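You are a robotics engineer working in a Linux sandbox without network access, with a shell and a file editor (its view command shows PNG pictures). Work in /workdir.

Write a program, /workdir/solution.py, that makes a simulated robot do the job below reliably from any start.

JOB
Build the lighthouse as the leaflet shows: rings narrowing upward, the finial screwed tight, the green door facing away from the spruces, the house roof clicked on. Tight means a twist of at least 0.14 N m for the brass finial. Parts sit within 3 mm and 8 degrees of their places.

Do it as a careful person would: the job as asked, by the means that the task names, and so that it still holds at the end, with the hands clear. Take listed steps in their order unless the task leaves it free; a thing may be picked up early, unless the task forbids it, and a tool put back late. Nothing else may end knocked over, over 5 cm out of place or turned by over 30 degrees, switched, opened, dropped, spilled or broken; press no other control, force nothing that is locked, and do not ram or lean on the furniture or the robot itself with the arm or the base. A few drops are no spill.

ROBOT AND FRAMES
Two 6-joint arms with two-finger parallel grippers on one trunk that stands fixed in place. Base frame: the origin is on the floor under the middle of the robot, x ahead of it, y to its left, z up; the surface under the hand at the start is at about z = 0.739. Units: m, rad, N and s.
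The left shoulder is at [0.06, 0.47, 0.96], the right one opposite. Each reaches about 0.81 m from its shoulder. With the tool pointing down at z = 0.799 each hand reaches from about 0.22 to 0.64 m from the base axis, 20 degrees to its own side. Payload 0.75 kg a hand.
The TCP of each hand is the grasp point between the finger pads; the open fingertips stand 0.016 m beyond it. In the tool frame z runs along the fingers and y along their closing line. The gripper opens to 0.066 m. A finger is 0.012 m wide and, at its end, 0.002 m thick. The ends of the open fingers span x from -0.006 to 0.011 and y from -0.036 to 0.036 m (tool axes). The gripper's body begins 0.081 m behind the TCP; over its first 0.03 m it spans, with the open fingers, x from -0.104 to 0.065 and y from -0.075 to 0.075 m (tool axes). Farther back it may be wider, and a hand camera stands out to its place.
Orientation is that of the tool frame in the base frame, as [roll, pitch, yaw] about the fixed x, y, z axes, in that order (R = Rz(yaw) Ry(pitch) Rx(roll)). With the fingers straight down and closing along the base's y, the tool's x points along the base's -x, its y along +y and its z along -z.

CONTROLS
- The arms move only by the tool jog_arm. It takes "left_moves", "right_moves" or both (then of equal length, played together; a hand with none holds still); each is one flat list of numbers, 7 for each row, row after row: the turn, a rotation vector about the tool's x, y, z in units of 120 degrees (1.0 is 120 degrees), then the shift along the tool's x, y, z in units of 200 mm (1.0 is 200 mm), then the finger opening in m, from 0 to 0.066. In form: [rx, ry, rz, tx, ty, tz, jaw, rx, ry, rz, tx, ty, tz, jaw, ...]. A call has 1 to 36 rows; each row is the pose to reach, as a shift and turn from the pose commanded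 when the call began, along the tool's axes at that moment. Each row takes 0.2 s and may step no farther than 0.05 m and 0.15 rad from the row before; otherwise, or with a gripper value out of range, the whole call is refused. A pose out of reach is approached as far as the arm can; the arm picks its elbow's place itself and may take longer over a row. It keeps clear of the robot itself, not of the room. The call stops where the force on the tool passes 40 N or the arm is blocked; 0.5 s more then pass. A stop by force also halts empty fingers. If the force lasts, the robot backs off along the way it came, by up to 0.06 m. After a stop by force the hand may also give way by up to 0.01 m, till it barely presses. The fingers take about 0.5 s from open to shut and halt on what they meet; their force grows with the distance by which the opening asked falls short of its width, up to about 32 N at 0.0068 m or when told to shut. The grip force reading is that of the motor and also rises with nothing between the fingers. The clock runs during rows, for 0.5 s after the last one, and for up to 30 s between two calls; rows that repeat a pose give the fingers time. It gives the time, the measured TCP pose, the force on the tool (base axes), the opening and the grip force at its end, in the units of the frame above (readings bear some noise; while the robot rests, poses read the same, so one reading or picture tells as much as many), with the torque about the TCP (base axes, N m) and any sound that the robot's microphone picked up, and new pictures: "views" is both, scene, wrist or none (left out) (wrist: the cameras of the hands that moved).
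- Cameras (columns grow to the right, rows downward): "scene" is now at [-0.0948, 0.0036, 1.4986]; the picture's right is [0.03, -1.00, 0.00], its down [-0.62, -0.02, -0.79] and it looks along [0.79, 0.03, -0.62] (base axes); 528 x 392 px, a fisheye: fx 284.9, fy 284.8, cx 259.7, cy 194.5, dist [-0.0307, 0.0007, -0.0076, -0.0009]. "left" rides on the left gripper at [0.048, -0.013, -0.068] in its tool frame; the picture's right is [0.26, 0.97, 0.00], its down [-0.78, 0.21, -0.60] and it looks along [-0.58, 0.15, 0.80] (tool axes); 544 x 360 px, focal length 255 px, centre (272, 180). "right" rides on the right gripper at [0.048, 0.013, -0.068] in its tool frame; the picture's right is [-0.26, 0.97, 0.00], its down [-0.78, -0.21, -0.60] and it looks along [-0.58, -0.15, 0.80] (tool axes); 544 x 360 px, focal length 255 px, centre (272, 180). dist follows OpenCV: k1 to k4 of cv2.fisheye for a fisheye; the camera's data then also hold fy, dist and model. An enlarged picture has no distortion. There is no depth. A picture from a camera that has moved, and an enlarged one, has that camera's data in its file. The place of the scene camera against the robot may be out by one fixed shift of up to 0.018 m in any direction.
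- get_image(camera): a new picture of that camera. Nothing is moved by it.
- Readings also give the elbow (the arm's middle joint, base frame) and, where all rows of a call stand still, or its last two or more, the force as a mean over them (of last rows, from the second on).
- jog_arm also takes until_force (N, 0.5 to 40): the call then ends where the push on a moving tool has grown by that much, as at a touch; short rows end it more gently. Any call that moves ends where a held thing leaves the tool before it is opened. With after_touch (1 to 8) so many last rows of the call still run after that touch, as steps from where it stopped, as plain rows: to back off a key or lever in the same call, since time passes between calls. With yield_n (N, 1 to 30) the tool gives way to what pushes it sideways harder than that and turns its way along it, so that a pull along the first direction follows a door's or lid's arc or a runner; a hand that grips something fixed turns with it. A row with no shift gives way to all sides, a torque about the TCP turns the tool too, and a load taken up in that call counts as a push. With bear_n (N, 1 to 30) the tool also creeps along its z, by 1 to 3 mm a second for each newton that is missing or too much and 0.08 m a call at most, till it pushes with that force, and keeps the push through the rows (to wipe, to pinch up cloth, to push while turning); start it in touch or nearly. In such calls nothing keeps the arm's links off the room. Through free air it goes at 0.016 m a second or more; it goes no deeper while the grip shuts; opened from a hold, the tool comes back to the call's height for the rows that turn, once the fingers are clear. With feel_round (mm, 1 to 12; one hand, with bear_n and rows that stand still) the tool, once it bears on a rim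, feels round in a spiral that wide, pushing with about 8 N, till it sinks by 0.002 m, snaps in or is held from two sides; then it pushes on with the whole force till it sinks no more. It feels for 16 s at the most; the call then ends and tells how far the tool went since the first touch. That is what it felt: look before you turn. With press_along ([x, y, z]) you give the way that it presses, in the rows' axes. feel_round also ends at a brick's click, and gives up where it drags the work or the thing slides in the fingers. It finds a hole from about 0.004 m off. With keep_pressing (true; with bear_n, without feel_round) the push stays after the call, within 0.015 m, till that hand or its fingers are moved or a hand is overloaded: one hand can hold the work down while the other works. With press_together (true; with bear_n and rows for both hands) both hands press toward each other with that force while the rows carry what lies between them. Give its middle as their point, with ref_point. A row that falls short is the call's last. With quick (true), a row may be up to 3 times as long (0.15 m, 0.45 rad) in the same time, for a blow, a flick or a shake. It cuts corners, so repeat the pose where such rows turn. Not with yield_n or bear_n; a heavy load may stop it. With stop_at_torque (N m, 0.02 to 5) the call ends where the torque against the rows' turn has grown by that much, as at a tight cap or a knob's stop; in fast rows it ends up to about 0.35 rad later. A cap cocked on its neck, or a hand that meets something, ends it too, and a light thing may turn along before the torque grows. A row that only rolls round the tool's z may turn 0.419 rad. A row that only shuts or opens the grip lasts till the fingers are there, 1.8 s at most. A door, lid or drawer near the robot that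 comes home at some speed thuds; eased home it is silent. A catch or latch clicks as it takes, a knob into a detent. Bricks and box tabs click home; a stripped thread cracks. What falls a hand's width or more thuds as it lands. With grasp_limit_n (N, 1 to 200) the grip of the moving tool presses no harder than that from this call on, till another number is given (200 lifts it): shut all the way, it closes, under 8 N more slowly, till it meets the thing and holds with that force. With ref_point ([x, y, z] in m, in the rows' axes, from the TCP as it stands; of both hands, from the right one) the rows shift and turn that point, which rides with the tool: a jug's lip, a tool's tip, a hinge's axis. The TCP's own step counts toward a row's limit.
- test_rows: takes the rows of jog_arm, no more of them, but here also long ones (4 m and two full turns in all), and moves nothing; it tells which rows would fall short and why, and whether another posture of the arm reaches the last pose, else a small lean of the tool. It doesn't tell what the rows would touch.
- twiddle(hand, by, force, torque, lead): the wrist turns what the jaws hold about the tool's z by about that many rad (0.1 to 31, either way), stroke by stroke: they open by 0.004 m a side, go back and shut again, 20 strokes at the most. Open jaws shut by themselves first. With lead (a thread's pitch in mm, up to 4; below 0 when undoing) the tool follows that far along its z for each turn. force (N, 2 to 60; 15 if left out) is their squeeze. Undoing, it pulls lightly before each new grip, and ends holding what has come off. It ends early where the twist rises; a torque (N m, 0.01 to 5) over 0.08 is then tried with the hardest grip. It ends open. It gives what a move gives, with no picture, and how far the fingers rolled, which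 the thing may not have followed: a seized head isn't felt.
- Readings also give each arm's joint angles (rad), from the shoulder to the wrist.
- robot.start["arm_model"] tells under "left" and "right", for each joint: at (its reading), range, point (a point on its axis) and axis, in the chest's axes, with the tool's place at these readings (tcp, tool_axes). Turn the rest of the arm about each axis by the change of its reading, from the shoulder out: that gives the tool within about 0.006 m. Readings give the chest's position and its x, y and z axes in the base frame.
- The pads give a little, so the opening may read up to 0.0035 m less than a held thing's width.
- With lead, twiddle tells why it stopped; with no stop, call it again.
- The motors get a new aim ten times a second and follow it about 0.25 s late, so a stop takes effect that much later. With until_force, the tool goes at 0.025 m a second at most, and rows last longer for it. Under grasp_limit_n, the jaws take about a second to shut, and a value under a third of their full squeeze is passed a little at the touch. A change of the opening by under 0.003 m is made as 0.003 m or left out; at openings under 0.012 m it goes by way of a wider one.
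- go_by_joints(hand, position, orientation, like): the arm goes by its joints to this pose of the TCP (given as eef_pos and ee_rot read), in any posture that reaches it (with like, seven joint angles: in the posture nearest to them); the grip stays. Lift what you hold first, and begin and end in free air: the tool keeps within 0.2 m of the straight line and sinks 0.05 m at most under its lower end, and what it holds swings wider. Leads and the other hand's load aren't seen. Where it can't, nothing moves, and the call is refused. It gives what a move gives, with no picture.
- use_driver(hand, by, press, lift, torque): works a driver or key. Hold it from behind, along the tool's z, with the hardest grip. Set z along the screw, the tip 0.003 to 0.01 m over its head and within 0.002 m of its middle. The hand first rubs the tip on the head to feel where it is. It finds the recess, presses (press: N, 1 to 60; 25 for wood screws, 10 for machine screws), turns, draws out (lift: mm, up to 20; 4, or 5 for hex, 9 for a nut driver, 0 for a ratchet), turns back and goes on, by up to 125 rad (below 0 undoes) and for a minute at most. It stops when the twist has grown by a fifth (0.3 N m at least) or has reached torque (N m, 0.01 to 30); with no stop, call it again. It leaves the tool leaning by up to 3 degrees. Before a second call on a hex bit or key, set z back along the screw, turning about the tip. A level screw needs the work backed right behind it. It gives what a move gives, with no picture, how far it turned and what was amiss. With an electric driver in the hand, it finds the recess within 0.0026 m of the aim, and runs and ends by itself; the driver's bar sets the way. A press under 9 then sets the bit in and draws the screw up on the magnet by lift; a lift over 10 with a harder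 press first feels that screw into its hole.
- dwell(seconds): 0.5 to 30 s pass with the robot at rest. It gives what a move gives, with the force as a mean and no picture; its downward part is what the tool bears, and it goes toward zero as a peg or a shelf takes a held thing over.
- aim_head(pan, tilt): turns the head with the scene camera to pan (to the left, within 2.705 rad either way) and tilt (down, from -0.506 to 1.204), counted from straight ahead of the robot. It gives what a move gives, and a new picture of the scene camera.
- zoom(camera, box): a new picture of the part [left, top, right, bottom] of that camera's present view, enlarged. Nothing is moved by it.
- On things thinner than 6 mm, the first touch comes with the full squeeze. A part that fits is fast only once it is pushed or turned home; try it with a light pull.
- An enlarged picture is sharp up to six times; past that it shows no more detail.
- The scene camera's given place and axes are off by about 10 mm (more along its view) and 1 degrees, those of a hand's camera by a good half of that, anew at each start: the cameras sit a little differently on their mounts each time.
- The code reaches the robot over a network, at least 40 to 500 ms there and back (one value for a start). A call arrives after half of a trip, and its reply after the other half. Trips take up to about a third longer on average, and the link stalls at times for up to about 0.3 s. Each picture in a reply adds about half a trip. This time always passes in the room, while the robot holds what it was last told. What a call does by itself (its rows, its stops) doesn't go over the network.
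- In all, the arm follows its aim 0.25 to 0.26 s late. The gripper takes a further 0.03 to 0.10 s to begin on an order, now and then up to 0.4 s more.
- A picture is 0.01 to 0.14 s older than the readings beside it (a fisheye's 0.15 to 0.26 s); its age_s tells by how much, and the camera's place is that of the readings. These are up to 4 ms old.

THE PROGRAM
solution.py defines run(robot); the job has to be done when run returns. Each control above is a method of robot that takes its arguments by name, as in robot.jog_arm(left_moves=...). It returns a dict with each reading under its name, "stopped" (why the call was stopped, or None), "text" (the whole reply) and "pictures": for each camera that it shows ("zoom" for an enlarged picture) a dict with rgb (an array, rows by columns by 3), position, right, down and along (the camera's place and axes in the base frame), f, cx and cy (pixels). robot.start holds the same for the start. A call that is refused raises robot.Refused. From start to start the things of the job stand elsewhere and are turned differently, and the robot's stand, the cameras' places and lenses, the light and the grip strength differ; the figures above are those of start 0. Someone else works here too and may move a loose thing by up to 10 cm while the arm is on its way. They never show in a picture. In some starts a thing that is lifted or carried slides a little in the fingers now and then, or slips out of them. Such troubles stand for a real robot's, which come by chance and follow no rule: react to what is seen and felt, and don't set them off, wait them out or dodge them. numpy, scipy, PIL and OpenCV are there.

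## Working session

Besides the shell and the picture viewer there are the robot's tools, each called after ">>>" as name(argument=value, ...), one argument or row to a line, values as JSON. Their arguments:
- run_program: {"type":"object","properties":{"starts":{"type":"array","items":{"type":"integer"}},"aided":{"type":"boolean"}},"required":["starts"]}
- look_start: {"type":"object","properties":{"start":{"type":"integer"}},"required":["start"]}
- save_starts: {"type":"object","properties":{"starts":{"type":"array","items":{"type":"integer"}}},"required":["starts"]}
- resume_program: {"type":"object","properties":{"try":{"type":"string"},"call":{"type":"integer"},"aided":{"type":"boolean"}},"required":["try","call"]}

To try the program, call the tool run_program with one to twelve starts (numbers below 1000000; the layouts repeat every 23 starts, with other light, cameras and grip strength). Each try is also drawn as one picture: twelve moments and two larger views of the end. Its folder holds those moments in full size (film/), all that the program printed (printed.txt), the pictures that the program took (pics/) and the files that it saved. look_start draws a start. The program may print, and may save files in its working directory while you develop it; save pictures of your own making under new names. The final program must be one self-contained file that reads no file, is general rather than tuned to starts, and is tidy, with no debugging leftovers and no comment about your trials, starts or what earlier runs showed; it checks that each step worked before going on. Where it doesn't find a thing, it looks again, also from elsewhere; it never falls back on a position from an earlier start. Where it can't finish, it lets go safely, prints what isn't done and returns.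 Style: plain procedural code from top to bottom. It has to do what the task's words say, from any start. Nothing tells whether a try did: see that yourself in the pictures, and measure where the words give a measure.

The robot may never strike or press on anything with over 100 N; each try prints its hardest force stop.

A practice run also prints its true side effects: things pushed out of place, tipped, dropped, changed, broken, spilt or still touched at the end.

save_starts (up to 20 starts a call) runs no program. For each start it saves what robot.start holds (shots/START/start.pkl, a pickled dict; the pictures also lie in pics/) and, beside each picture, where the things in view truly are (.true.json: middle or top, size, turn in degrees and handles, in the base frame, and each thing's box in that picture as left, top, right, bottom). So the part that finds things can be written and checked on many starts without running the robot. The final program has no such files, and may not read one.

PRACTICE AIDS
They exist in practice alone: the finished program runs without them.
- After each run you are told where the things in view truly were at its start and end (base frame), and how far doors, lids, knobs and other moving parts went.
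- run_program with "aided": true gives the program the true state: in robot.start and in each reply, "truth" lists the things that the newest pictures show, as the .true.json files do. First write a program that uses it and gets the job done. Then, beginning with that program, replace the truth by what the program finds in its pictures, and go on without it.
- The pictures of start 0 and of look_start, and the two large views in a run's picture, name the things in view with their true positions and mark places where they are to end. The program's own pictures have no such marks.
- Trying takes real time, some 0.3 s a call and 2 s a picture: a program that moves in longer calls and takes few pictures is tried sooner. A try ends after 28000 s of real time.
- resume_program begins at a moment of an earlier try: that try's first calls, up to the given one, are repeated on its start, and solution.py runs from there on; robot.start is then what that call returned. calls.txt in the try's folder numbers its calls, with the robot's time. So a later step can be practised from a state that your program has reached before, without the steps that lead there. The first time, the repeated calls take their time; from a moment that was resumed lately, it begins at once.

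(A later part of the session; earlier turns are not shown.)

View /workdir/tmp/a.png

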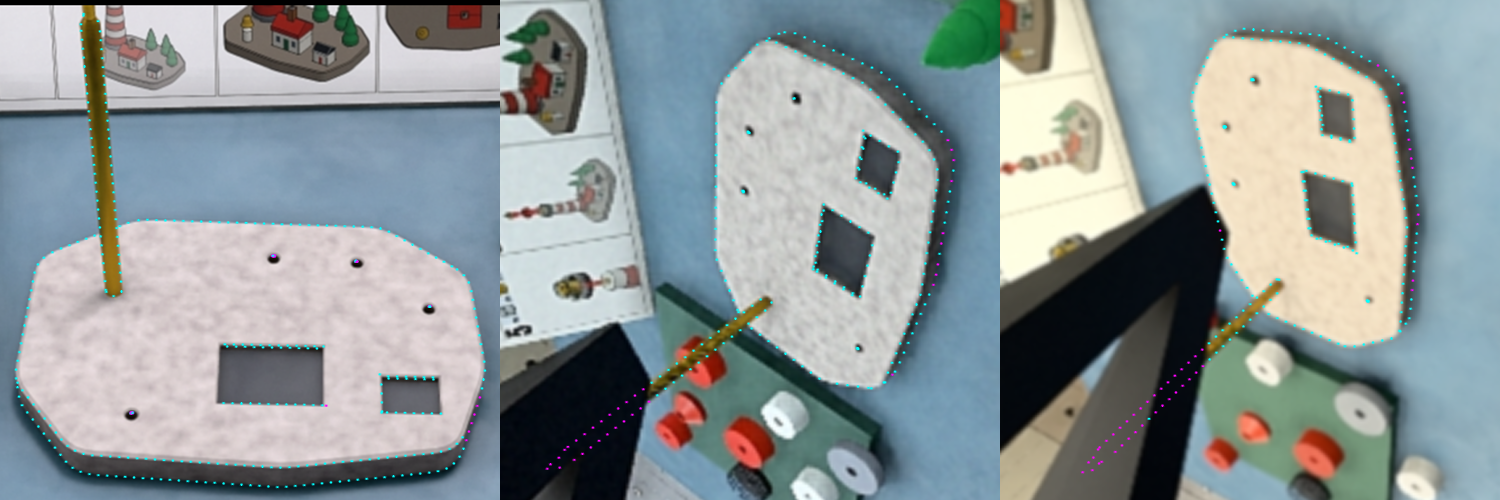

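```bash
cd /workdir && ls -la && wc -l src/*.py exp/*.py *.py && ls data runs 2>/dev/null
```

```text
total 80
drwxr-xr-x 10 agent agent 4096 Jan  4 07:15 .
drwxr-xr-x 22 root  root  4096 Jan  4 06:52 ..
drwxr-xr-x 23 agent agent 4096 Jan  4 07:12 data
-rw-r--r--  1 agent agent 3017 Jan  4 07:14 dev.py
-rw-r--r--  1 agent agent  552 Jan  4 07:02 dl.py
drwxr-xr-x  2 agent agent 4096 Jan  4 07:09 exp
-rwxr-xr-x  1 agent agent  242 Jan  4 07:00 keep.sh
-rw-r--r--  1 agent agent  685 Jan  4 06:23 mont.py
-rw-r--r--  1 agent agent 1347 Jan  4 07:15 par.json
drwxr-xr-x  2 agent agent 4096 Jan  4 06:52 pics
drwxr-xr-x 24 agent agent 4096 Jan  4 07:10 runs
-rw-r--r--  1 agent agent 5940 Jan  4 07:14 shapes_dev.py
drwxr-xr-x 14 agent agent 4096 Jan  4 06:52 shots
-rw-r--r--  1 agent agent 7710 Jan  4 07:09 solution.py
drwxr-xr-x  2 agent agent 4096 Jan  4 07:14 src
drwxr-xr-x  3 agent agent 4096 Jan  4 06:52 start0
drwxr-xr-x  2 agent agent 4096 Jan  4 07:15 tmp
   63 src/10_geometry.py
   71 src/20_mesh.py
   39 src/25_colour.py
  154 src/30_fit.py
  103 exp/base.py
   13 exp/e1.py
   12 exp/e2.py
   28 exp/e3.py
   35 exp/e4.py
   42 exp/e5.py
   41 dev.py
   13 dl.py
   14 mont.py
   49 shapes_dev.py
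  145 solution.py
  822 total
data:
e1_0
e1_1
e1_2
e1_6
e3_3
e4_3
e4_7
e5_0
e5_2
sv_0
sv_1
sv_10
sv_11
sv_2
sv_3
sv_4
sv_5
sv_6
sv_7
sv_8
sv_9

runs:
002_start0
003_start0
003_start1
003_start2
003_start6
004_start0
004_start1
004_start10
004_start11
004_start2
004_start3
004_start4
004_start5
004_start6
004_start7
004_start8
004_start9
005_start3
006_start3
006_start7
007_start0
007_start2
```

```bash
cd /workdir && cat src/10_geometry.py src/20_mesh.py src/25_colour.py src/30_fit.py
```

```text
import itertools

import cv2
import numpy as np

# ---------------------------------------------------------------- poses

X, Y, Z = np.eye(3)
MM = 1e-3
DEG = np.pi / 180
norm = np.linalg.norm
inv = np.linalg.inv


def turn(vector):
    """Rotation matrix of a rotation vector."""
    return cv2.Rodrigues(np.asarray(vector, float))[0]


def turn_vector(R):
    """Rotation vector of a rotation matrix or pose."""
    v = np.array([R[2, 1] - R[1, 2], R[0, 2] - R[2, 0], R[1, 0] - R[0, 1]]) / 2
    if norm(v) < 1e-3 and np.trace(R[:3, :3]) > 0:
        return v
    return cv2.Rodrigues(np.ascontiguousarray(R[:3, :3]))[0].ravel()


def pose(R=np.eye(3), p=(0, 0, 0)):
    T = np.eye(4)
    T[:3, :3], T[:3, 3] = R, p
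    return T


def apply(T, points):
    return np.asarray(points) @ T[:3, :3].T + T[:3, 3]


def shifted(T, by):
    return pose(T[:3, :3], T[:3, 3] + by)


def nudged(T, x):
    """T shifted by x[:3] and turned about its own origin by x[3:6], along the outer axes."""
    return pose(turn(x[3:6]) @ T[:3, :3], T[:3, 3] + x[:3])


def scaled(T, s):
    return T * [s, s, s, 1]


def unit(v):
    return v / np.maximum(norm(v, axis=-1, keepdims=True), 1e-12)


def angle_between(a, b):
    return np.arccos(np.clip(unit(a) @ unit(b), -1, 1))


def shortest_turn(a, b):
    """The smallest rotation that takes direction a to direction b."""
    return turn(unit(np.cross(a, b) + 1e-9 * X) * angle_between(a, b))


# ---------------------------------------------------------------- shapes

(RED, GREEN, BRASS, AMBER, BRICK, WOOD, BARK, WHITE, GREY, BLACK, STONE, SHADE, MAT, TABLE) = range(14)


def loft(rings, paints):
    """Closed mesh through anticlockwise rings of points (mm), with one paint for each band."""
    rings = np.asarray(rings, float)
    k, n = rings.shape[:2]
    V = rings.reshape(-1, 3)
    _, first, same = np.unique(V.round(6) + 0.0, axis=0, return_index=True, return_inverse=True)
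    a = first[same.ravel()].reshape(k, n)
    b = np.roll(a, -1, axis=1)
    F = np.concatenate([np.stack([a[:-1], b[:-1], b[1:]], -1), np.stack([a[:-1], b[1:], a[1:]], -1)], 1)
    F, paint = F.reshape(-1, 3), np.repeat(np.broadcast_to(paints, k - 1), 2 * n)
    proper = (F != np.roll(F, 1, axis=1)).all(1)
    F, paint = F[proper], paint[proper]
    N = unit(np.cross(V[F[:, 1]] - V[F[:, 0]], V[F[:, 2]] - V[F[:, 0]]))
    halves = np.sort(np.stack([F, np.roll(F, -1, axis=1)], -1).reshape(-1, 2), axis=1)
    order = np.lexsort(halves.T)
    sides = (order // 3).reshape(-1, 2)
    sharp = ((N[sides[:, 0]] * N[sides[:, 1]]).sum(1) < 0.6) | (paint[sides[:, 0]] != paint[sides[:, 1]])
    return dict(V=V * MM, F=F, N=N, paint=paint, edges=halves[order[::2]], sides=sides, sharp=sharp)


def join(*meshes):
    """Union of meshes; one that is wound inside out cuts a hollow."""
    out = dict(meshes[0])
    for m in meshes[1:]:
        offset = dict(F=len(out['V']), edges=len(out['V']), sides=len(out['F']))
        out = {k: np.concatenate([out[k], m[k] + offset[k] if k in offset else m[k]]) for k in out}
    return out


def lathe(profile, paints, at=(0, 0), n=32):
    """Body of revolution from (diameter, height) pairs."""
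    a = np.arange(n) * 2 * np.pi / n
    circle = np.stack([np.cos(a), np.sin(a), 0 * a], 1) * (1 + (np.pi / n) ** 2 / 3) / 2
    return loft([circle * d + [*at, z] for d, z in profile], paints)


def block(profile, paints, at=(0, 0)):
    """Body of rectangular sections from (length, width, height) triples."""
    square = np.array([[1, 1, 0], [-1, 1, 0], [-1, -1, 0], [1, -1, 0]]) / 2
    return loft([square * [l, w, 0] + [*at, z] for l, w, z in profile], paints)


def prism(section, length, paint):
    """A section of (y, z) pairs drawn out along x."""
    ring = np.pad(np.array(section, float), ((0, 0), (1, 0)))
    middle = ring * 0 + ring.mean(0)
    half = X * length / 2
    return loft([middle - half, ring - half, ring + half, middle + half], paint)


def patch(x, y, z, width, height, paint):
    """A door or window painted on a wall that faces along y."""
    ring = np.array([[1, 0, 1], [1, 0, -1], [-1, 0, -1], [-1, 0, 1]]) * [width / 2, 0, height / 2]
    return loft(np.array([ring * 0 - 0.02 * Y, ring, ring * 0 + 0.02 * Y]) + [x, y, z], paint)


def rounded(corners, radius, inset):
    """Outline of a convex polygon with rounded corners, moved inward by inset."""
    c = np.array(corners, float)
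    after = unit(np.roll(c, -1, 0) - c) @ [[0, -1], [1, 0]]
    before = np.roll(after, 1, 0)
    centres = c - radius * (before + after) / (1 + (before * after).sum(1, keepdims=True))
    t = np.linspace(0, 1, 4)[None, :, None]
    return (centres[:, None] + (radius - inset) * unit(before[:, None] * (1 - t) + after[:, None] * t)).reshape(-1, 2)


# ---------------------------------------------------------------- colours

# For each paint: middle and spread of log(red/green), log(blue/green) and log(brightness/128).
PAINT = np.array([
    [1.25, -0.05, 0.3, 0.45, 0.45, 0.7],
    [-0.95, -0.55, 0.0, 0.4, 0.25, 0.7],
    [0.3, -1.1, 0.0, 0.22, 0.6, 0.8],
    [0.17, -0.9, 0.5, 0.16, 0.5, 0.4],
    [0.6, -0.35, 0.1, 0.22, 0.22, 0.6],
    [0.25, -0.35, 0.1, 0.2, 0.22, 0.6],
    [0.45, -0.35, -0.6, 0.3, 0.3, 0.6],
    [0.0, 0.0, 0.5, 0.11, 0.11, 0.3],
    [-0.03, 0.05, 0.1, 0.11, 0.11, 0.35],
    [-0.05, 0.05, -1.0, 0.25, 0.22, 0.55],
    [0.08, -0.06, 0.45, 0.11, 0.11, 0.25],
    [0.03, 0.0, -0.5, 0.2, 0.17, 0.5],
    [-0.4, -0.17, 0.0, 0.2, 0.12, 0.7],
    [-0.28, 0.24, 0.1, 0.2, 0.16, 0.6],
], np.float32)


def tone(rgb):
    logs = np.log(rgb + np.float32(8))
    return np.stack([logs[..., 0] - logs[..., 1], logs[..., 2] - logs[..., 1], logs.max(-1) - np.float32(np.log(136))], -1)


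def likeness(tones, paint):
    """From 0 to 1, how well tones go with a paint."""
    d = (((tones - PAINT[paint, :3]) / PAINT[paint, 3:]) ** 2).sum(-1)
    return 1 / (1 + (d / 4) ** 3)


def prepare(picture):
    """A picture made ready for fitting, with the camera's pose as the robot gives it."""
    u, _, v = np.linalg.svd(np.column_stack([picture['right'], picture['down'], picture['along']]))
    return dict(rgb=cv2.GaussianBlur(picture['rgb'].astype(np.float32), (0, 0), 0.6), f=picture['f'],
                centre=np.array([picture['cx'], picture['cy']]) - 0.5, given=pose(u @ v, picture['position']))


# ---------------------------------------------------------------- fitting shapes to pictures


def pixels(pic, points):
    """Columns and rows of points given in the camera's frame."""
    return points[..., :2] / np.maximum(points[..., 2:], 1e-4) * pic['f'] + pic['centre']


def inside(pic, uv, margin=2):
    h, w = pic['rgb'].shape[:2]
    return (uv[..., 0] > margin) & (uv[..., 1] > margin) & (uv[..., 0] < w - 1 - margin) & (uv[..., 1] < h - 1 - margin)


def sample(image, uv):
    uv = np.ascontiguousarray(uv, np.float32)
    return cv2.remap(image, uv, None, cv2.INTER_LINEAR, borderMode=cv2.BORDER_REPLICATE)


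def cross(a, b):
    return a[..., [1, 2, 0]] * b[..., [2, 0, 1]] - a[..., [2, 0, 1]] * b[..., [1, 2, 0]]


def hidden(points, mesh, T):
    """Which points (camera frame) have some thickness of the mesh at T in front of them."""
    V = apply(T, mesh['V'])
    flat, spots = V[:, :2] / np.maximum(V[:, 2:], 1e-4), points[:, :2] / points[:, 2:]
    near = ((spots >= flat.min(0)) & (spots <= flat.max(0))).all(1) & (points[:, 2] > V[:, 2].min())
    if not near.any():
        return near
    corners = flat[mesh['F']]
    A = V[mesh['F'][((corners.max(1) >= spots[near].min(0)) & (corners.min(1) <= spots[near].max(0))).all(1)]]
    planes = cross(A, np.roll(A, -1, axis=1))
    volume = (planes[:, 0] * A[:, 2]).sum(1)
    p = points[near] + 1e-7 * np.array([0.7, 1.3, 0])
    s = [(planes[:, k] * np.sign(volume)[:, None]) @ p.T for k in range(3)]
    face, point = np.nonzero((s[0] > 0) & (s[1] > 0) & (s[2] > 0))
    share = np.abs(volume[face]) / (s[0][face, point] + s[1][face, point] + s[2][face, point])
    depth = np.bincount(point, -np.sign(volume[face]) * np.maximum(1 - share, 0), len(p)) * norm(p, axis=1)
    near[near] = depth > 0.4 * MM
    return near


def outline(pic, mesh, T, others=(), count=250):
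    """Points along the visible contours and creases of a mesh, with their normals in the picture."""
    V = apply(T, mesh['V'])
    facing = -(unit(mesh['N'] @ T[:3, :3].T) * unit(V[mesh['F'][:, 0]])).sum(1)[mesh['sides']]
    contour = facing.prod(1) < 0
    ids = np.flatnonzero((contour | (mesh['sharp'] & (facing.min(1) > 0.1))) & (V[mesh['edges'], 2].min(1) > 0.01))
    ends = pixels(pic, V[mesh['edges'][ids]])
    run = np.concatenate([[0], np.cumsum(norm(ends[:, 1] - ends[:, 0], axis=1))])
    at = np.arange(0.7, run[-1], max(2.0, run[-1] / 5000))
    k = np.searchsorted(run, at) - 1
    t = (at - run[k]) / (run[k + 1] - run[k])
    shown = np.flatnonzero(inside(pic, ends[k, 0] + t[:, None] * (ends[k, 1] - ends[k, 0])))
    stride = len(shown) // (2 * count) + 1
    k, t = k[shown[::stride]], t[shown[::stride]]
    a, b = mesh['edges'][ids[k]].T
    t = t * V[a, 2] / (t * V[a, 2] + (1 - t) * V[b, 2])
    points = mesh['V'][a] + t[:, None] * (mesh['V'][b] - mesh['V'][a])
    seen = np.ones(len(k), bool)
    for other, U in [(mesh, T), *others]:
        seen[seen] = ~hidden(apply(T, points[seen]), other, U)
    k, t, points = k[seen], t[seen], points[seen]
    e = ids[k]
    front = facing[e].argmax(1)
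    face, back = mesh['sides'][e, front], mesh['sides'][e, 1 - front]
    uv = pixels(pic, apply(T, points))
    normal = unit(ends[k, 1] - ends[k, 0]) @ [[0, 1], [-1, 0]]
    inward = pixels(pic, apply(T, points * 0.99 + 0.01 * mesh['V'][mesh['F'][face]].mean(1))) - uv
    normal *= np.where((normal * inward).sum(1) > 0, -1, 1)[:, None]
    return dict(points=points, uv=uv, normal=normal, edge=e, t=t, inner=mesh['paint'][face],
                outer=np.where(contour[e], -1, mesh['paint'][back]), spacing=stride * max(2.0, run[-1] / 5000))


def find_edges(pic, line, reach):
    """For each outline point, the offsets and worths of the three likeliest edges along its normal."""
    steps = np.arange(-int(reach) - 4, int(reach) + 5)
    rays = line['uv'][:, None] + steps[:, None] * line['normal'][:, None]
    along = (line['normal'] @ [[0, 1], [-1, 0]])[:, None]
    colour = (sample(pic['rgb'], rays) + sample(pic['rgb'], rays + along) + sample(pic['rgb'], rays - along)) / 3
    slope = norm(colour[:, 3:-1] - colour[:, 1:-3], axis=2)
    left, mid, right = slope[:, :-2], slope[:, 1:-1], slope[:, 2:]
    tones = tone(colour)
    own = likeness(tones, line['inner'][:, None])
    beyond = np.where(line['outer'][:, None] < 0, 1 - 0.6 * own, 0.1 + 0.9 * likeness(tones, line['outer'][:, None]))
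    worth = (mid >= left) * (mid > right) * mid ** 2 / (mid ** 2 + 20 ** 2) * (0.04 + 0.96 * own[:, 1:-5]) * beyond[:, 5:-1]
    offset = steps[3:-3] + np.clip((right - left) / np.maximum(4 * mid - 2 * left - 2 * right, 1e-6), -0.5, 0.5)
    best = np.argsort(-worth, axis=1)[:, :3]
    return np.take_along_axis(offset, best, 1), np.take_along_axis(worth, best, 1)


def match(sight, T, slack):
    """Distances (px) from the outline at T to the edges found, their weights, and their slopes against T."""
    pic, line = sight['pic'], sight['line']
    P = apply(T, line['points'])
    gaps = sight['offset'] - ((pixels(pic, P) - line['uv']) * line['normal']).sum(1)[:, None]
    noise = np.hypot(0.5, 0.12 * MM * pic['f'] / P[:, 2])
    chance = sight['worth'] * np.exp(-0.5 * gaps ** 2 / (slack ** 2 + 2 * noise[:, None] ** 2))
    best = chance.argmax(1)
    gap, chance = gaps[np.arange(len(P)), best], chance.max(1)
    sight['hit'] = chance / (chance + 0.15) * 1.15
    sight['support'] = sight['hit'].mean()
    weight = sight['hit'] / noise ** 2 * min(1, 40 / len(P)) / (1 + 0.2 * slack ** 2)
    pull = np.column_stack([line['normal'], -(line['normal'] * P[:, :2]).sum(1) / P[:, 2]]) * pic['f'] / P[:, 2:]
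    slope = pull[:, :, None] * np.column_stack([line['points'], np.ones(len(P))])[:, None]
    return gap, weight, slope.reshape(-1, 12)


def fit(sights, sigma, reaches=(10, 5, 3), x=None):
    """Corrections x, of prior spread sigma, that lay meshes on the edges in their pictures.

    A sight holds pic, mesh, place (x -> pose in the camera's frame) and what may hide the mesh;
    it is given the support that its outline finds. Returns x and its covariance.
    """
    sigma = np.asarray(sigma, float)
    x = np.zeros(len(sigma)) if x is None else np.array(x, float)
    for reach in reaches:
        live = []
        for s in sights:
            T = s['place'](x)
            s['line'], s['support'] = outline(s['pic'], s['mesh'], T, s.get('others', ()), s.get('count', 250)), 0.0
            s['hit'] = np.zeros(len(s['line']['uv']))
            if len(s['hit']) >= 8:
                s['offset'], s['worth'] = find_edges(s['pic'], s['line'], reach * s.get('wider', 1))
                s['moves'] = np.zeros((12, len(x)))
                for k in s.get('free', range(len(x))):
                    s['moves'][:, k] = (s['place'](x + 1e-6 * (np.arange(len(x)) == k)) - T)[:3].ravel() / 1e-6
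                live.append(s)
        for slack in (0.6 * reach, 0.4 * reach, 0.25 * reach, 0.2 * reach):
            H, g = np.diag(sigma ** -2), -x / sigma ** 2
            for s in live:
                gap, weight, slope = match(s, s['place'](x), slack * s.get('wider', 1))
                J = slope @ s['moves']
                H, g = H + J.T @ (J * weight[:, None]), g + J.T @ (gap * weight)
            x = x + np.linalg.solve(H, g)
    return x, inv(H)


def best_shift(pic, line, reach):
    """The shift in the picture, up to reach px, that lays an outline best on edges of its paint."""
    k = max(1.0, reach / 20)
    small = cv2.resize(pic['rgb'], None, fx=1 / k, fy=1 / k, interpolation=cv2.INTER_AREA)
    grid = np.stack(np.meshgrid(*[np.arange(-int(reach / k), int(reach / k) + 1)] * 2), -1).reshape(-1, 2)
    stride = len(line['uv']) // 150 + 1
    uv = (line['uv'][::stride, None] + 0.5) / k - 0.5 + grid
    normal = line['normal'][::stride, None] * 1.2
    a, b = sample(small, uv - normal), sample(small, uv + normal)
    step = ((a - b) ** 2).sum(2)
    paint = line['inner'][::stride, None]
    beyond = np.where(line['outer'][::stride, None] < 0, 1 - 0.6 * likeness(tone(b), paint), 1)
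    score = (step / (step + 30 ** 2) * (0.05 + likeness(tone(a), paint)) * beyond).mean(0)
    return grid[np.argmax(score * (1 - 0.1 * (grid ** 2).sum(1) * (k / reach) ** 2))] * k
```

```bash
cd /workdir && cat exp/base.py dev.py shapes_dev.py dl.py; cat par.json
```

```text
import time, pickle
import numpy as np
import cv2
from scipy.spatial.transform import Rotation as Rot

LOG = []
ST = {}

def pose(R, p):
    T = np.eye(4); T[:3, :3] = R; T[:3, 3] = p
    return T
def rv(v): return Rot.from_rotvec(np.asarray(v, float)).as_matrix()
def logr(R): return Rot.from_matrix(R).as_rotvec()
def read_pose(r, h): return pose(Rot.from_euler('xyz', r[h + '_ee_rot']).as_matrix(), r[h + '_eef_pos'])
DOWN = np.diag([-1., 1, -1])
def tool(p, yaw=0, lean=0, roll=0):
    return pose(rv([0, 0, np.radians(yaw)]) @ rv([0, -np.radians(lean), 0]) @ DOWN @ rv([0, 0, np.radians(roll)]), p)

def begin(robot):
    ST['robot'] = robot; ST['r'] = robot.start
    ST['cmd'] = {h: read_pose(robot.start, h) for h in ('left', 'right')}
    ST['jaw'] = {h: 0.066 for h in ('left', 'right')}
    LOG.append(('start', {}, robot.start, 0))

def call(name, tag=None, **kw):
    t = time.time()
    r = getattr(ST['robot'], name)(**kw)
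    if 'left_eef_pos' in r: ST['r'] = r
    LOG.append((name, dict(kw, tag=tag, cmd={h: T.copy() for h, T in ST['cmd'].items()}, last={k: v for k, v in ST['r'].items() if k not in ('pictures', 'text', 'truth')}), r, time.time() - t))
    return r

def move(jaw=None, step=0.04, hold=0, n=None, **kw):
    tg = {h: kw.pop(h) for h in ('left', 'right') if h in kw}
    D = {h: np.linalg.inv(ST['cmd'][h]) @ T for h, T in tg.items()}
    n = n or int(max(max(np.ceil(np.linalg.norm(d[:3, 3]) / step), np.ceil(np.linalg.norm(logr(d[:3, :3])) / 0.13), 1) for d in D.values()))
    for h, d in D.items():
        if jaw is not None: ST['jaw'][h] = jaw
        rows = []
        for k in list(range(1, n + 1)) + [n] * hold:
            rows += list(logr(d[:3, :3]) * k / n / np.radians(120)) + list(d[:3, 3] * k / n / 0.2) + [ST['jaw'][h]]
        kw[h + '_moves'] = [float(x) for x in rows]
        ST['cmd'][h] = tg[h]
    r = call('jog_arm', **kw)
    if r['stopped']: print('STOP', r['stopped'])
    return r

def project(pic, P):
    d = np.asarray(P, float) - pic['position']
    x, y, z = d @ pic['right'], d @ pic['down'], d @ pic['along']
    if 'dist' in pic and pic.get('model') == 'fisheye':
        rr = np.hypot(x, y); th = np.arctan2(rr, z); k = pic['dist']
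        s = th * (1 + k[0] * th**2 + k[1] * th**4 + k[2] * th**6 + k[3] * th**8) / max(rr, 1e-9)
        return np.array([pic['cx'] + pic['f'] * s * x, pic['cy'] + pic['fy'] * s * y])
    return np.array([pic['cx'] + pic['f'] * x / z, pic['cy'] + pic['f'] * y / z])

def zoom(cam, c, half, tag=None):
    return call('zoom', tag=tag, camera=cam, box=[int(c[0] - half), int(c[1] - half), int(c[0] + half), int(c[1] + half)])

def finish():
    out = []
    for name, kw, r, dt in LOG:
        r = dict(r); r['pictures'] = {c: {k: v for k, v in p.items() if k != 'rgb'} for c, p in r.get('pictures', {}).items()}
        out.append((name, kw, r, dt))
    pickle.dump(out, open('log.pkl', 'wb'))

SIGN = {'left': np.array([-1., 1, 1, -1, 1, -1]), 'right': np.ones(6)}
SH = {'left': np.array([0.06, 0.47, 0.96]), 'right': np.array([0.06, -0.47, 0.96])}
UP, BEND, FORE, HAND = 0.30585, 0.19596, 0.3, 0.1997
TOOL0 = np.array([[0., 0, 1], [0, 1, 0], [-1, 0, 0]])
def joints(r, h): return np.delete(r[h + '_joint angles'], 2) * SIGN[h]
def fk(h, q):
    R1 = rv([0, 0, q[0]]); a = q[1] + BEND
    e = SH[h] + R1 @ [UP * np.sin(a), 0, UP * np.cos(a)]
    R3 = R1 @ rv([0, q[1] + q[2] - np.pi / 2, 0])
    R = R3 @ rv([q[3], 0, 0]) @ rv([0, q[4], 0]) @ rv([q[5], 0, 0])
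    return pose(R @ TOOL0, e + R3[:, 0] * FORE + R[:, 0] * HAND)
def ik(h, T):
    w = T[:3, 3] - HAND * T[:3, 2] - SH[h]; d = np.linalg.norm(w)
    assert d < UP + FORE - 0.002, ('reach', d)
    q1 = np.arctan2(w[1], w[0])
    a = np.arctan2(np.hypot(w[0], w[1]), w[2]) - np.arccos((UP**2 + d * d - FORE**2) / (2 * UP * d))
    q3 = np.pi - np.arccos((UP**2 + FORE**2 - d * d) / (2 * UP * FORE)) + BEND
    M = (rv([0, 0, q1]) @ rv([0, a - BEND + q3 - np.pi / 2, 0])).T @ T[:3, :3] @ TOOL0.T
    return np.array([q1, a - BEND, q3, np.arctan2(M[1, 0], -M[2, 0]), np.arccos(M[0, 0]), np.arctan2(M[0, 1], M[0, 2])])
def jmove(h, T, jaw=None, hold=0, **kw):
    C = ST['cmd'][h]; qa, qb = ik(h, C), ik(h, T)
    if jaw is not None: ST['jaw'][h] = jaw
    for n in range(1, 60):
        P = [C] + [fk(h, qa + (qb - qa) * k / n) for k in range(1, n + 1)]
        if all(np.linalg.norm(a[:3, 3] - b[:3, 3]) < 0.045 and np.linalg.norm(logr(a[:3, :3].T @ b[:3, :3])) < 0.14 for a, b in zip(P, P[1:])): break
    P = P[1:] + [P[-1]] * hold
    while P:
        rows = []
        for A in P[:36]:
            d = np.linalg.inv(ST['cmd'][h]) @ A
            rows += list(logr(d[:3, :3]) / np.radians(120)) + list(d[:3, 3] / 0.2) + [ST['jaw'][h]]
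        ST['cmd'][h] = P[:36][-1]; P = P[36:]
        r = call('jog_arm', **{h + '_moves': [float(x) for x in rows]}, **({} if P else kw))
        if r['stopped'] or 'out of reach' in r['text']: print('STOP', r['stopped'], [l for l in r['text'].split('\n') if 'reach' in l])
    return r
def show(tag, h='right'):
    r = ST['r']; T = read_pose(r, h); C = ST['cmd'][h]
    print(tag, 't', r['time_s'], 'err mm', np.round((T[:3, 3] - C[:3, 3]) * 1e3, 1), 'dq mrad', np.round((ik(h, T) - ik(h, C)) * 1e3, 1), 'F', r[h + '_contact_force'], 'gap', r[h+'_finger_gap'])
import glob, sys, time, pickle, json, os
from dl import *
for f in sorted(glob.glob('/workdir/src/*.py')): exec(compile(open(f).read(), f, 'exec'))
np.set_printoptions(linewidth=220, suppress=True, precision=2)
TRUE_S = np.array([0.974,0.981,1.006,1.0265,0.9547,1.0208,1.0129,0.9725,0.9552,1.0093,0.9785,1.0313])/1.0318
def draw(sights, size=400, crop=True, text=''):
    pic = sights[0]['pic']; uv = np.concatenate([s['line']['uv'] for s in sights] + [np.zeros((0, 2))])
    h, w = pic['rgb'].shape[:2]
    if crop and len(uv): c = (uv.min(0) + uv.max(0)) / 2; half = (uv.max(0) - uv.min(0)).max() / 2 + 12
    else: c = np.array([w, h]) / 2; half = w / 2
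    k = size / 2 / half
    A = np.array([[k, 0, size / 2 - k * c[0]], [0, k, size / 2 - k * c[1]]])
    im = cv2.warpAffine(np.clip(pic['rgb'], 0, 255).astype(np.uint8), A, (size, size), flags=cv2.INTER_CUBIC)
    for s in sights:
        for p, hh in zip(s['line']['uv'], s.get('hit', np.ones(9999))):
            q = A @ [*p, 1]; cv2.circle(im, (int(q[0] * 16), int(q[1] * 16)), 10, (0, 255, 255) if hh > 0.5 else (255, 0, 255), -1, cv2.LINE_AA, 4)
    cv2.putText(im, text, (3, 14), 0, 0.45, (255, 255, 0), 1, cv2.LINE_AA)
    return im
def sheet(ims, cols, out='tmp/a.png'):
    ims = list(ims) + [np.zeros_like(ims[0])] * (-len(ims) % cols)
    Image.fromarray(np.vstack([np.hstack(ims[i:i + cols]) for i in range(0, len(ims), cols)])).save(out)
def refine_shape(build, par, sights, fixed=(), sig=1.5, reaches=(6, 4, 3, 3)):
    """sights carry T (camera from model, scaled); refine par and every T."""
    keys = [k for k in par if k not in fixed]; p0 = dict(par)
    for reach in reaches:
        mesh = build(par); dV = [(build({**par, k: par[k] + 0.01})['V'] - mesh['V']) / 0.01 for k in keys]
        H = np.eye(len(keys)) / sig**2; g = np.array([p0[k] - par[k] for k in keys]) / sig**2
        for s in sights:
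            s['mesh'] = mesh; s['place'] = lambda x, T=s['T']: nudged(T, x)
            x, _ = fit([s], [0.02] * 3 + [0.2] * 3, (reach, reach)); s['T'] = T = nudged(s['T'], x)
            if s['support'] < 0.2: continue
            gap, w, slope = match(s, T, reach * 0.4)
            a, b = mesh['edges'][s['line']['edge']].T; t = s['line']['t'][:, None]; pull = slope[:, [3, 7, 11]] @ T[:3, :3]
            Jp = np.stack([((d[a] * (1 - t) + d[b] * t) * pull).sum(1) for d in dV], 1); Jx = slope @ s['moves']
            A = Jx.T @ (Jx * w[:, None]) + np.eye(6) * 1; B = Jp.T @ (Jx * w[:, None])
            H += Jp.T @ (Jp * w[:, None]) - B @ inv(A) @ B.T; g += Jp.T @ (gap * w) - B @ inv(A) @ (Jx.T @ (gap * w))
        for k, d in zip(keys, np.linalg.solve(H, g)): par[k] = float(par[k] + d)
    print(' '.join(f'{k}={par[k]:.2f}' + (f'(±{e:.1f})' if e > 0.3 else '') for k, e in zip(keys, np.sqrt(np.diag(inv(H))))), '| support', np.array([s['support'] for s in sights][:14]))
def save_par(name, par):
    d = json.load(open('par.json')) if os.path.exists('par.json') else {}
    d[name] = par; json.dump(d, open('par.json', 'w'))
def ledge(p):
    C = [(p[f'x{i}'], p[f'y{i}']) for i in range(9)]; h = p['h']
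    ring = lambda inset, z, k=1: np.column_stack([rounded(C, p['rad'], inset) * k, np.full(36, z)])
    slab = loft([ring(0, 0, 0), ring(p['in0'], 0), ring(0, h - p['chz']), ring(p['ch'], h), ring(0, h, 0)], [SHADE, SHADE, STONE, STONE])
    holes = [lathe([(0, h), (p['hd'] + 2 * p['hc'], h), (p['hd'], h - p['hz']), (p['hd'], h - 13), (0, h - 13)], [STONE, STONE, BLACK, BLACK], (p[f'hx{i}'], p[f'hy{i}']), 16) for i in range(4)]
    pk = [block([(0, 0, h), (p[k+'l'] + 2 * p['pc'], p[k+'w'] + 2 * p['pc'], h), (p[k+'l'], p[k+'w'], h - p['pz']), (p[k+'l'], p[k+'w'], h - p['pd']), (0, 0, h - p['pd'])], [STONE, STONE, SHADE, SHADE], (p[k+'x'], p[k+'y'])) for k in 'ab']
    for m in holes + pk:
        keep = m['V'][m['edges'], 2].min(1) < (h - 0.01) * MM
        lid = np.isclose(m['N'][:, 2], -1); m['N'][lid] = Z
        m['sharp'] &= keep
    rod = lathe([(0, h), (p['rd'], h), (p['rd'], p['z1']), (p['td'], p['z2']), (p['td'], p['z3']), (p['td'] - 2, p['z3'] + 1), (0, p['z3'] + 1)], BRASS, (p['rx'], p['ry']), 24)
    return join(slab, rod, *holes, *pk)
def tube(p, paint): return lathe([(p['b'], 0), (p['d0'], 0), (p['d1'], p['h']), (p['b'], p['h']), (p['b'], 0)], paint)
def rail(d, w, z0, z1): return lathe([(d - 2 * w, z0), (d, z0), (d, z1), (d - 2 * w, z1), (d - 2 * w, z0)], BLACK)
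def roof(p):
    body = prism([(-p['w'] / 2, 0), (p['w'] / 2, 0), (p['w'] / 2, p['e']), (0, p['h']), (-p['w'] / 2, p['e'])], p['l'], RED)
    c = p['c'] / 2; cy = p['cy'] / 2; zz = p['h'] - (p['h'] - p['e']) * cy / (p['w'] / 2)
    top = np.array([[c, 0, p['h']], [c, cy, zz], [-c, cy, zz], [-c, 0, p['h']], [-c, -cy, zz], [c, -cy, zz]])
    hole = loft(np.array([top * 0 + Z * p['h'], top, top * [1, 1, 0] + Z * p['f'], top * 0 + Z * p['f']]) + X * p['cx'], RED)
    hole['N'][:6] *= -1
    hole['sharp'] &= hole['sides'].max(1) >= 6
    return join(body, hole)
BUILD = dict(
 ledge=ledge,
 plinth=lambda p: tube(p, GREY), red1=lambda p: tube(p, RED), white2=lambda p: tube(p, WHITE), lens=lambda p: tube(p, AMBER),
 gallery=lambda p: join(tube(p, BLACK), rail(p['d'], p['w'], p['z0'], p['z1'])),
 window=lambda p: join(rail(p['d'], p['w'], 0, p['t']), rail(p['d'], p['w'], p['h'] - p['t'], p['h']), *[lathe([(0, p['t']), (p['bw'], p['t']), (p['bw'], p['h'] - p['t']), (0, p['h'] - p['t'])], BLACK, (p['br'] * np.cos(a), p['br'] * np.sin(a)), 8) for a in np.arange(8) * np.pi / 4]),
 dome=lambda p: lathe([(p['b'], 0), (p['d0'], 0), (p['d0'], p['z']), (p['d1'], p['h']), (p['b'], p['h']), (p['b'], 0)], RED),
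 finial=lambda p: lathe([(0, 9), (p['b'], 9), (p['b'], 0), (p['d'], 0), (p['d'], p['z']), (p['d1'], p['z1']), (p['d2'], p['z2']), (p['d3'], p['z3']), (p['d4'], p['z4']), (0, p['z5'])], BRASS),
 spruce=lambda p: lathe([(0, 0), (p['p'] - 2 * p['c'], 0), (p['p'], p['c']), (p['p'], 12), (p['t'], 12), (p['t'], p['z0']), (p['d0'], p['z0']), (p['d0'], p['z1']), (p['d1'], p['z2']), (p['d2'], p['z2']), (p['d3'], p['z3']), (p['d4'], p['z4']), (p['d5'], p['z4']), (p['d6'], p['h']), (0, p['h'])], [WOOD] * 3 + [BARK] * 2 + [GREEN] * 9, n=24),
 bell=lambda p: lathe([(0, 0), (p['p'] - 2, 0), (p['p'], 1), (p['p'], p['z']), (p['t'], p['z']), (p['t'], p['z0']), (p['t1'], p['z1']), (p['s'], p['z1']), (p['s'], p['z2']), (p['d2'], p['z2']), (p['d3'], p['z3']), (p['d4'], p['z4']), (p['d5'], p['h']), (0, p['h'])], [WOOD] * 3 + [WHITE] * 4 + [BLACK] + [BRASS] * 5, n=24),
 chimney=lambda p: block([(0, 0, 0), (p['w'], p['w'], 0), (p['w'], p['w'], p['h']), (p['i'], p['i'], p['h']), (0, 0, p['h'])], [BRICK] * 3 + [SHADE]),
 house=lambda p: join(block([(0, 0, 0), (p['l'], p['w'], 0), (p['l'], p['w'], p['h']), (p['il'], p['iw'], p['h']), (p['il'], p['iw'], p['f']), (0, 0, p['f'])], WHITE), patch(p['dx'], -p['w'] / 2 - 0.1, p['dz'], p['dw'], p['dh'], GREEN), *[patch(sx * p[k + 'x'], sy * (p['w'] / 2 + 0.1), p['wz'], p['ww'], p['wh'], BLACK) for sx in (-1, 1) for k, sy in (('f', -1), ('b', 1))]),
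 shed=lambda p: join(block([(0, 0, 0), (p['l'], p['w'], 0), (p['l'], p['w'], p['z']), (0, 0, p['z'])], WHITE), prism([(-p['rw'] / 2, p['z']), (p['rw'] / 2, p['z']), (p['rw'] / 2, p['e']), (0, p['h']), (-p['rw'] / 2, p['e'])], p['rl'], BLACK), patch(p['dx'], -p['w'] / 2 - 0.1, p['dz'], p['dw'], p['dh'], RED)),
 roof=roof)
C0 = [(-125.7,58.2), (-129.3,-33), (-92,-83.5), (17.5,-89.5), (112,-75), (129.3,-22.7), (123.6,49.4), (71.6,87), (-70,90)]
PAR = dict(
 ledge=dict(h=20, rad=15, in0=0.01, ch=2, chz=2, hd=6.8, hc=1, hz=1, pc=1, pz=1, pd=5, al=57, aw=41, ax=12, ay=-26, bl=31, bw=25, bx=88, by=-39, rd=10, td=6, z1=211, z2=216, z3=226, rx=-80, ry=34,
   **{f'{k}{i}': v for i, c in enumerate(C0) for k, v in zip('xy', c)}, **{f'h{k}{i}': v for i, c in enumerate([(11.3, 62), (60, 59.5), (100, 24), (-63, -56)]) for k, v in zip('xy', c)}),
 plinth=dict(b=11.5, d0=58, d1=55, h=12), red1=dict(b=11.5, d0=54, d1=51.2, h=21), white2=dict(b=11.5, d0=45.6, d1=42.8, h=21), lens=dict(b=11, d0=26, d1=25, h=24),
 gallery=dict(b=11.5, d0=48, d1=52, h=8, d=53, w=1.4, z0=18.4, z1=19.8), window=dict(d=34, w=2.6, t=2.5, h=28, bw=1, br=16.5),
 dome=dict(b=11, d0=42, z=8, d1=17, h=20), finial=dict(b=6.5, d=20, z=10, d1=8, z1=12.5, d2=11.5, z2=15.5, d3=12, z3=18.5, d4=7, z4=22, z5=23),
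 spruce=dict(p=6.2, c=1, t=11, z0=19, d0=28, z1=30, d1=19, z2=38.5, d2=23, d3=22.5, z3=45.5, d4=13.5, z4=55, d5=16, d6=2, h=74),
 bell=dict(p=6.2, z=12, t=15, z0=32, t1=9, z1=35, s=5, z2=41.5, d2=20, d3=14, z3=45, d4=11, z4=54, d5=5, h=58),
 chimney=dict(w=12, h=34, i=7.5), house=dict(l=56, w=40, h=36, il=32, iw=20, f=28, dx=0, dz=16, dw=10, dh=22, fx=17, bx=13, wz=22, ww=9, wh=10),
 shed=dict(l=30, w=24, z=24, rw=28, e=26.5, h=37, rl=31, dx=0, dz=12, dw=6, dh=16), roof=dict(l=60, w=44, e=5, h=21, c=13, cy=13, cx=0, f=4))
import json, os
if os.path.exists('par.json'):
    for k, v in json.load(open('par.json')).items(): PAR[k].update({a: b for a, b in v.items() if a in PAR[k]})
import pickle, json, glob, os
import numpy as np
from PIL import Image
def load(d, rgb=True):
    L = pickle.load(open(d + '/log.pkl', 'rb'))
    files = {}
    for f in sorted(glob.glob(d + '/pics/*.png'), key=lambda f: int(os.path.basename(f).split('_')[0])):
        files.setdefault(f.split('_')[-1][:-4], []).append(f)
    for i, (name, kw, r, dt) in enumerate(L):
        for c, p in r.get('pictures', {}).items():
            p['file'] = files[c].pop(0)
            if rgb: p['rgb'] = np.array(Image.open(p['file']).convert('RGB'))
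    return L
{"ledge": {"h": 19.117018310524088, "rad": 20.5295378231725, "in0": -0.005537125268535961, "ch": 0.8444408901787472, "chz": 1.3322093422199537, "hd": 5.7763661083746305, "hc": 4.251161954963742, "hz": 0.7487530498366668, "pc": 1.1223970369279577, "pz": 0.07414341978119188, "pd": 0.993635023252649, "al": 58.234263257041235, "aw": 41.91764393866276, "ax": 11.04132394232934, "ay": -26.867975184567165, "bl": 32.20639718664572, "bw": 25.47342226091015, "bx": 87.82197940825206, "by": -39.248602361539206, "rd": 9.098542587008916, "td": 5.045153205794639, "z1": 210.61902529311308, "z2": 217.27122978975694, "z3": 226, "rx": -80.0461487470148, "ry": 31.998523230828837, "x0": -126.64625154316106, "y0": 58.192969990252465, "x1": -130.22409467063673, "y1": -33.75061178079681, "x2": -93.64323372587086, "y2": -83.5023958729284, "x3": 17.892965644018958, "y3": -89.67334410360591, "x4": 112.70666831737387, "y4": -75.79915953003574, "x5": 129.97903921110347, "y5": -19.094855310267015, "x6": 124.20233954579828, "y6": 51.32113167308978, "x7": 74.90174230651608, "y7": 87.97304716153735, "x8": -70.74726632636843, "y8": 90.26093871199926, "hx0": 11.500170486499524, "hy0": 61.27080144091523, "hx1": 59.59453016912573, "hy1": 58.40120279204618, "hx2": 100.69714907082685, "hy2": 24.35171893604869, "hx3": -63.733299064730346, "hy3": -56.43492474381191}}
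```

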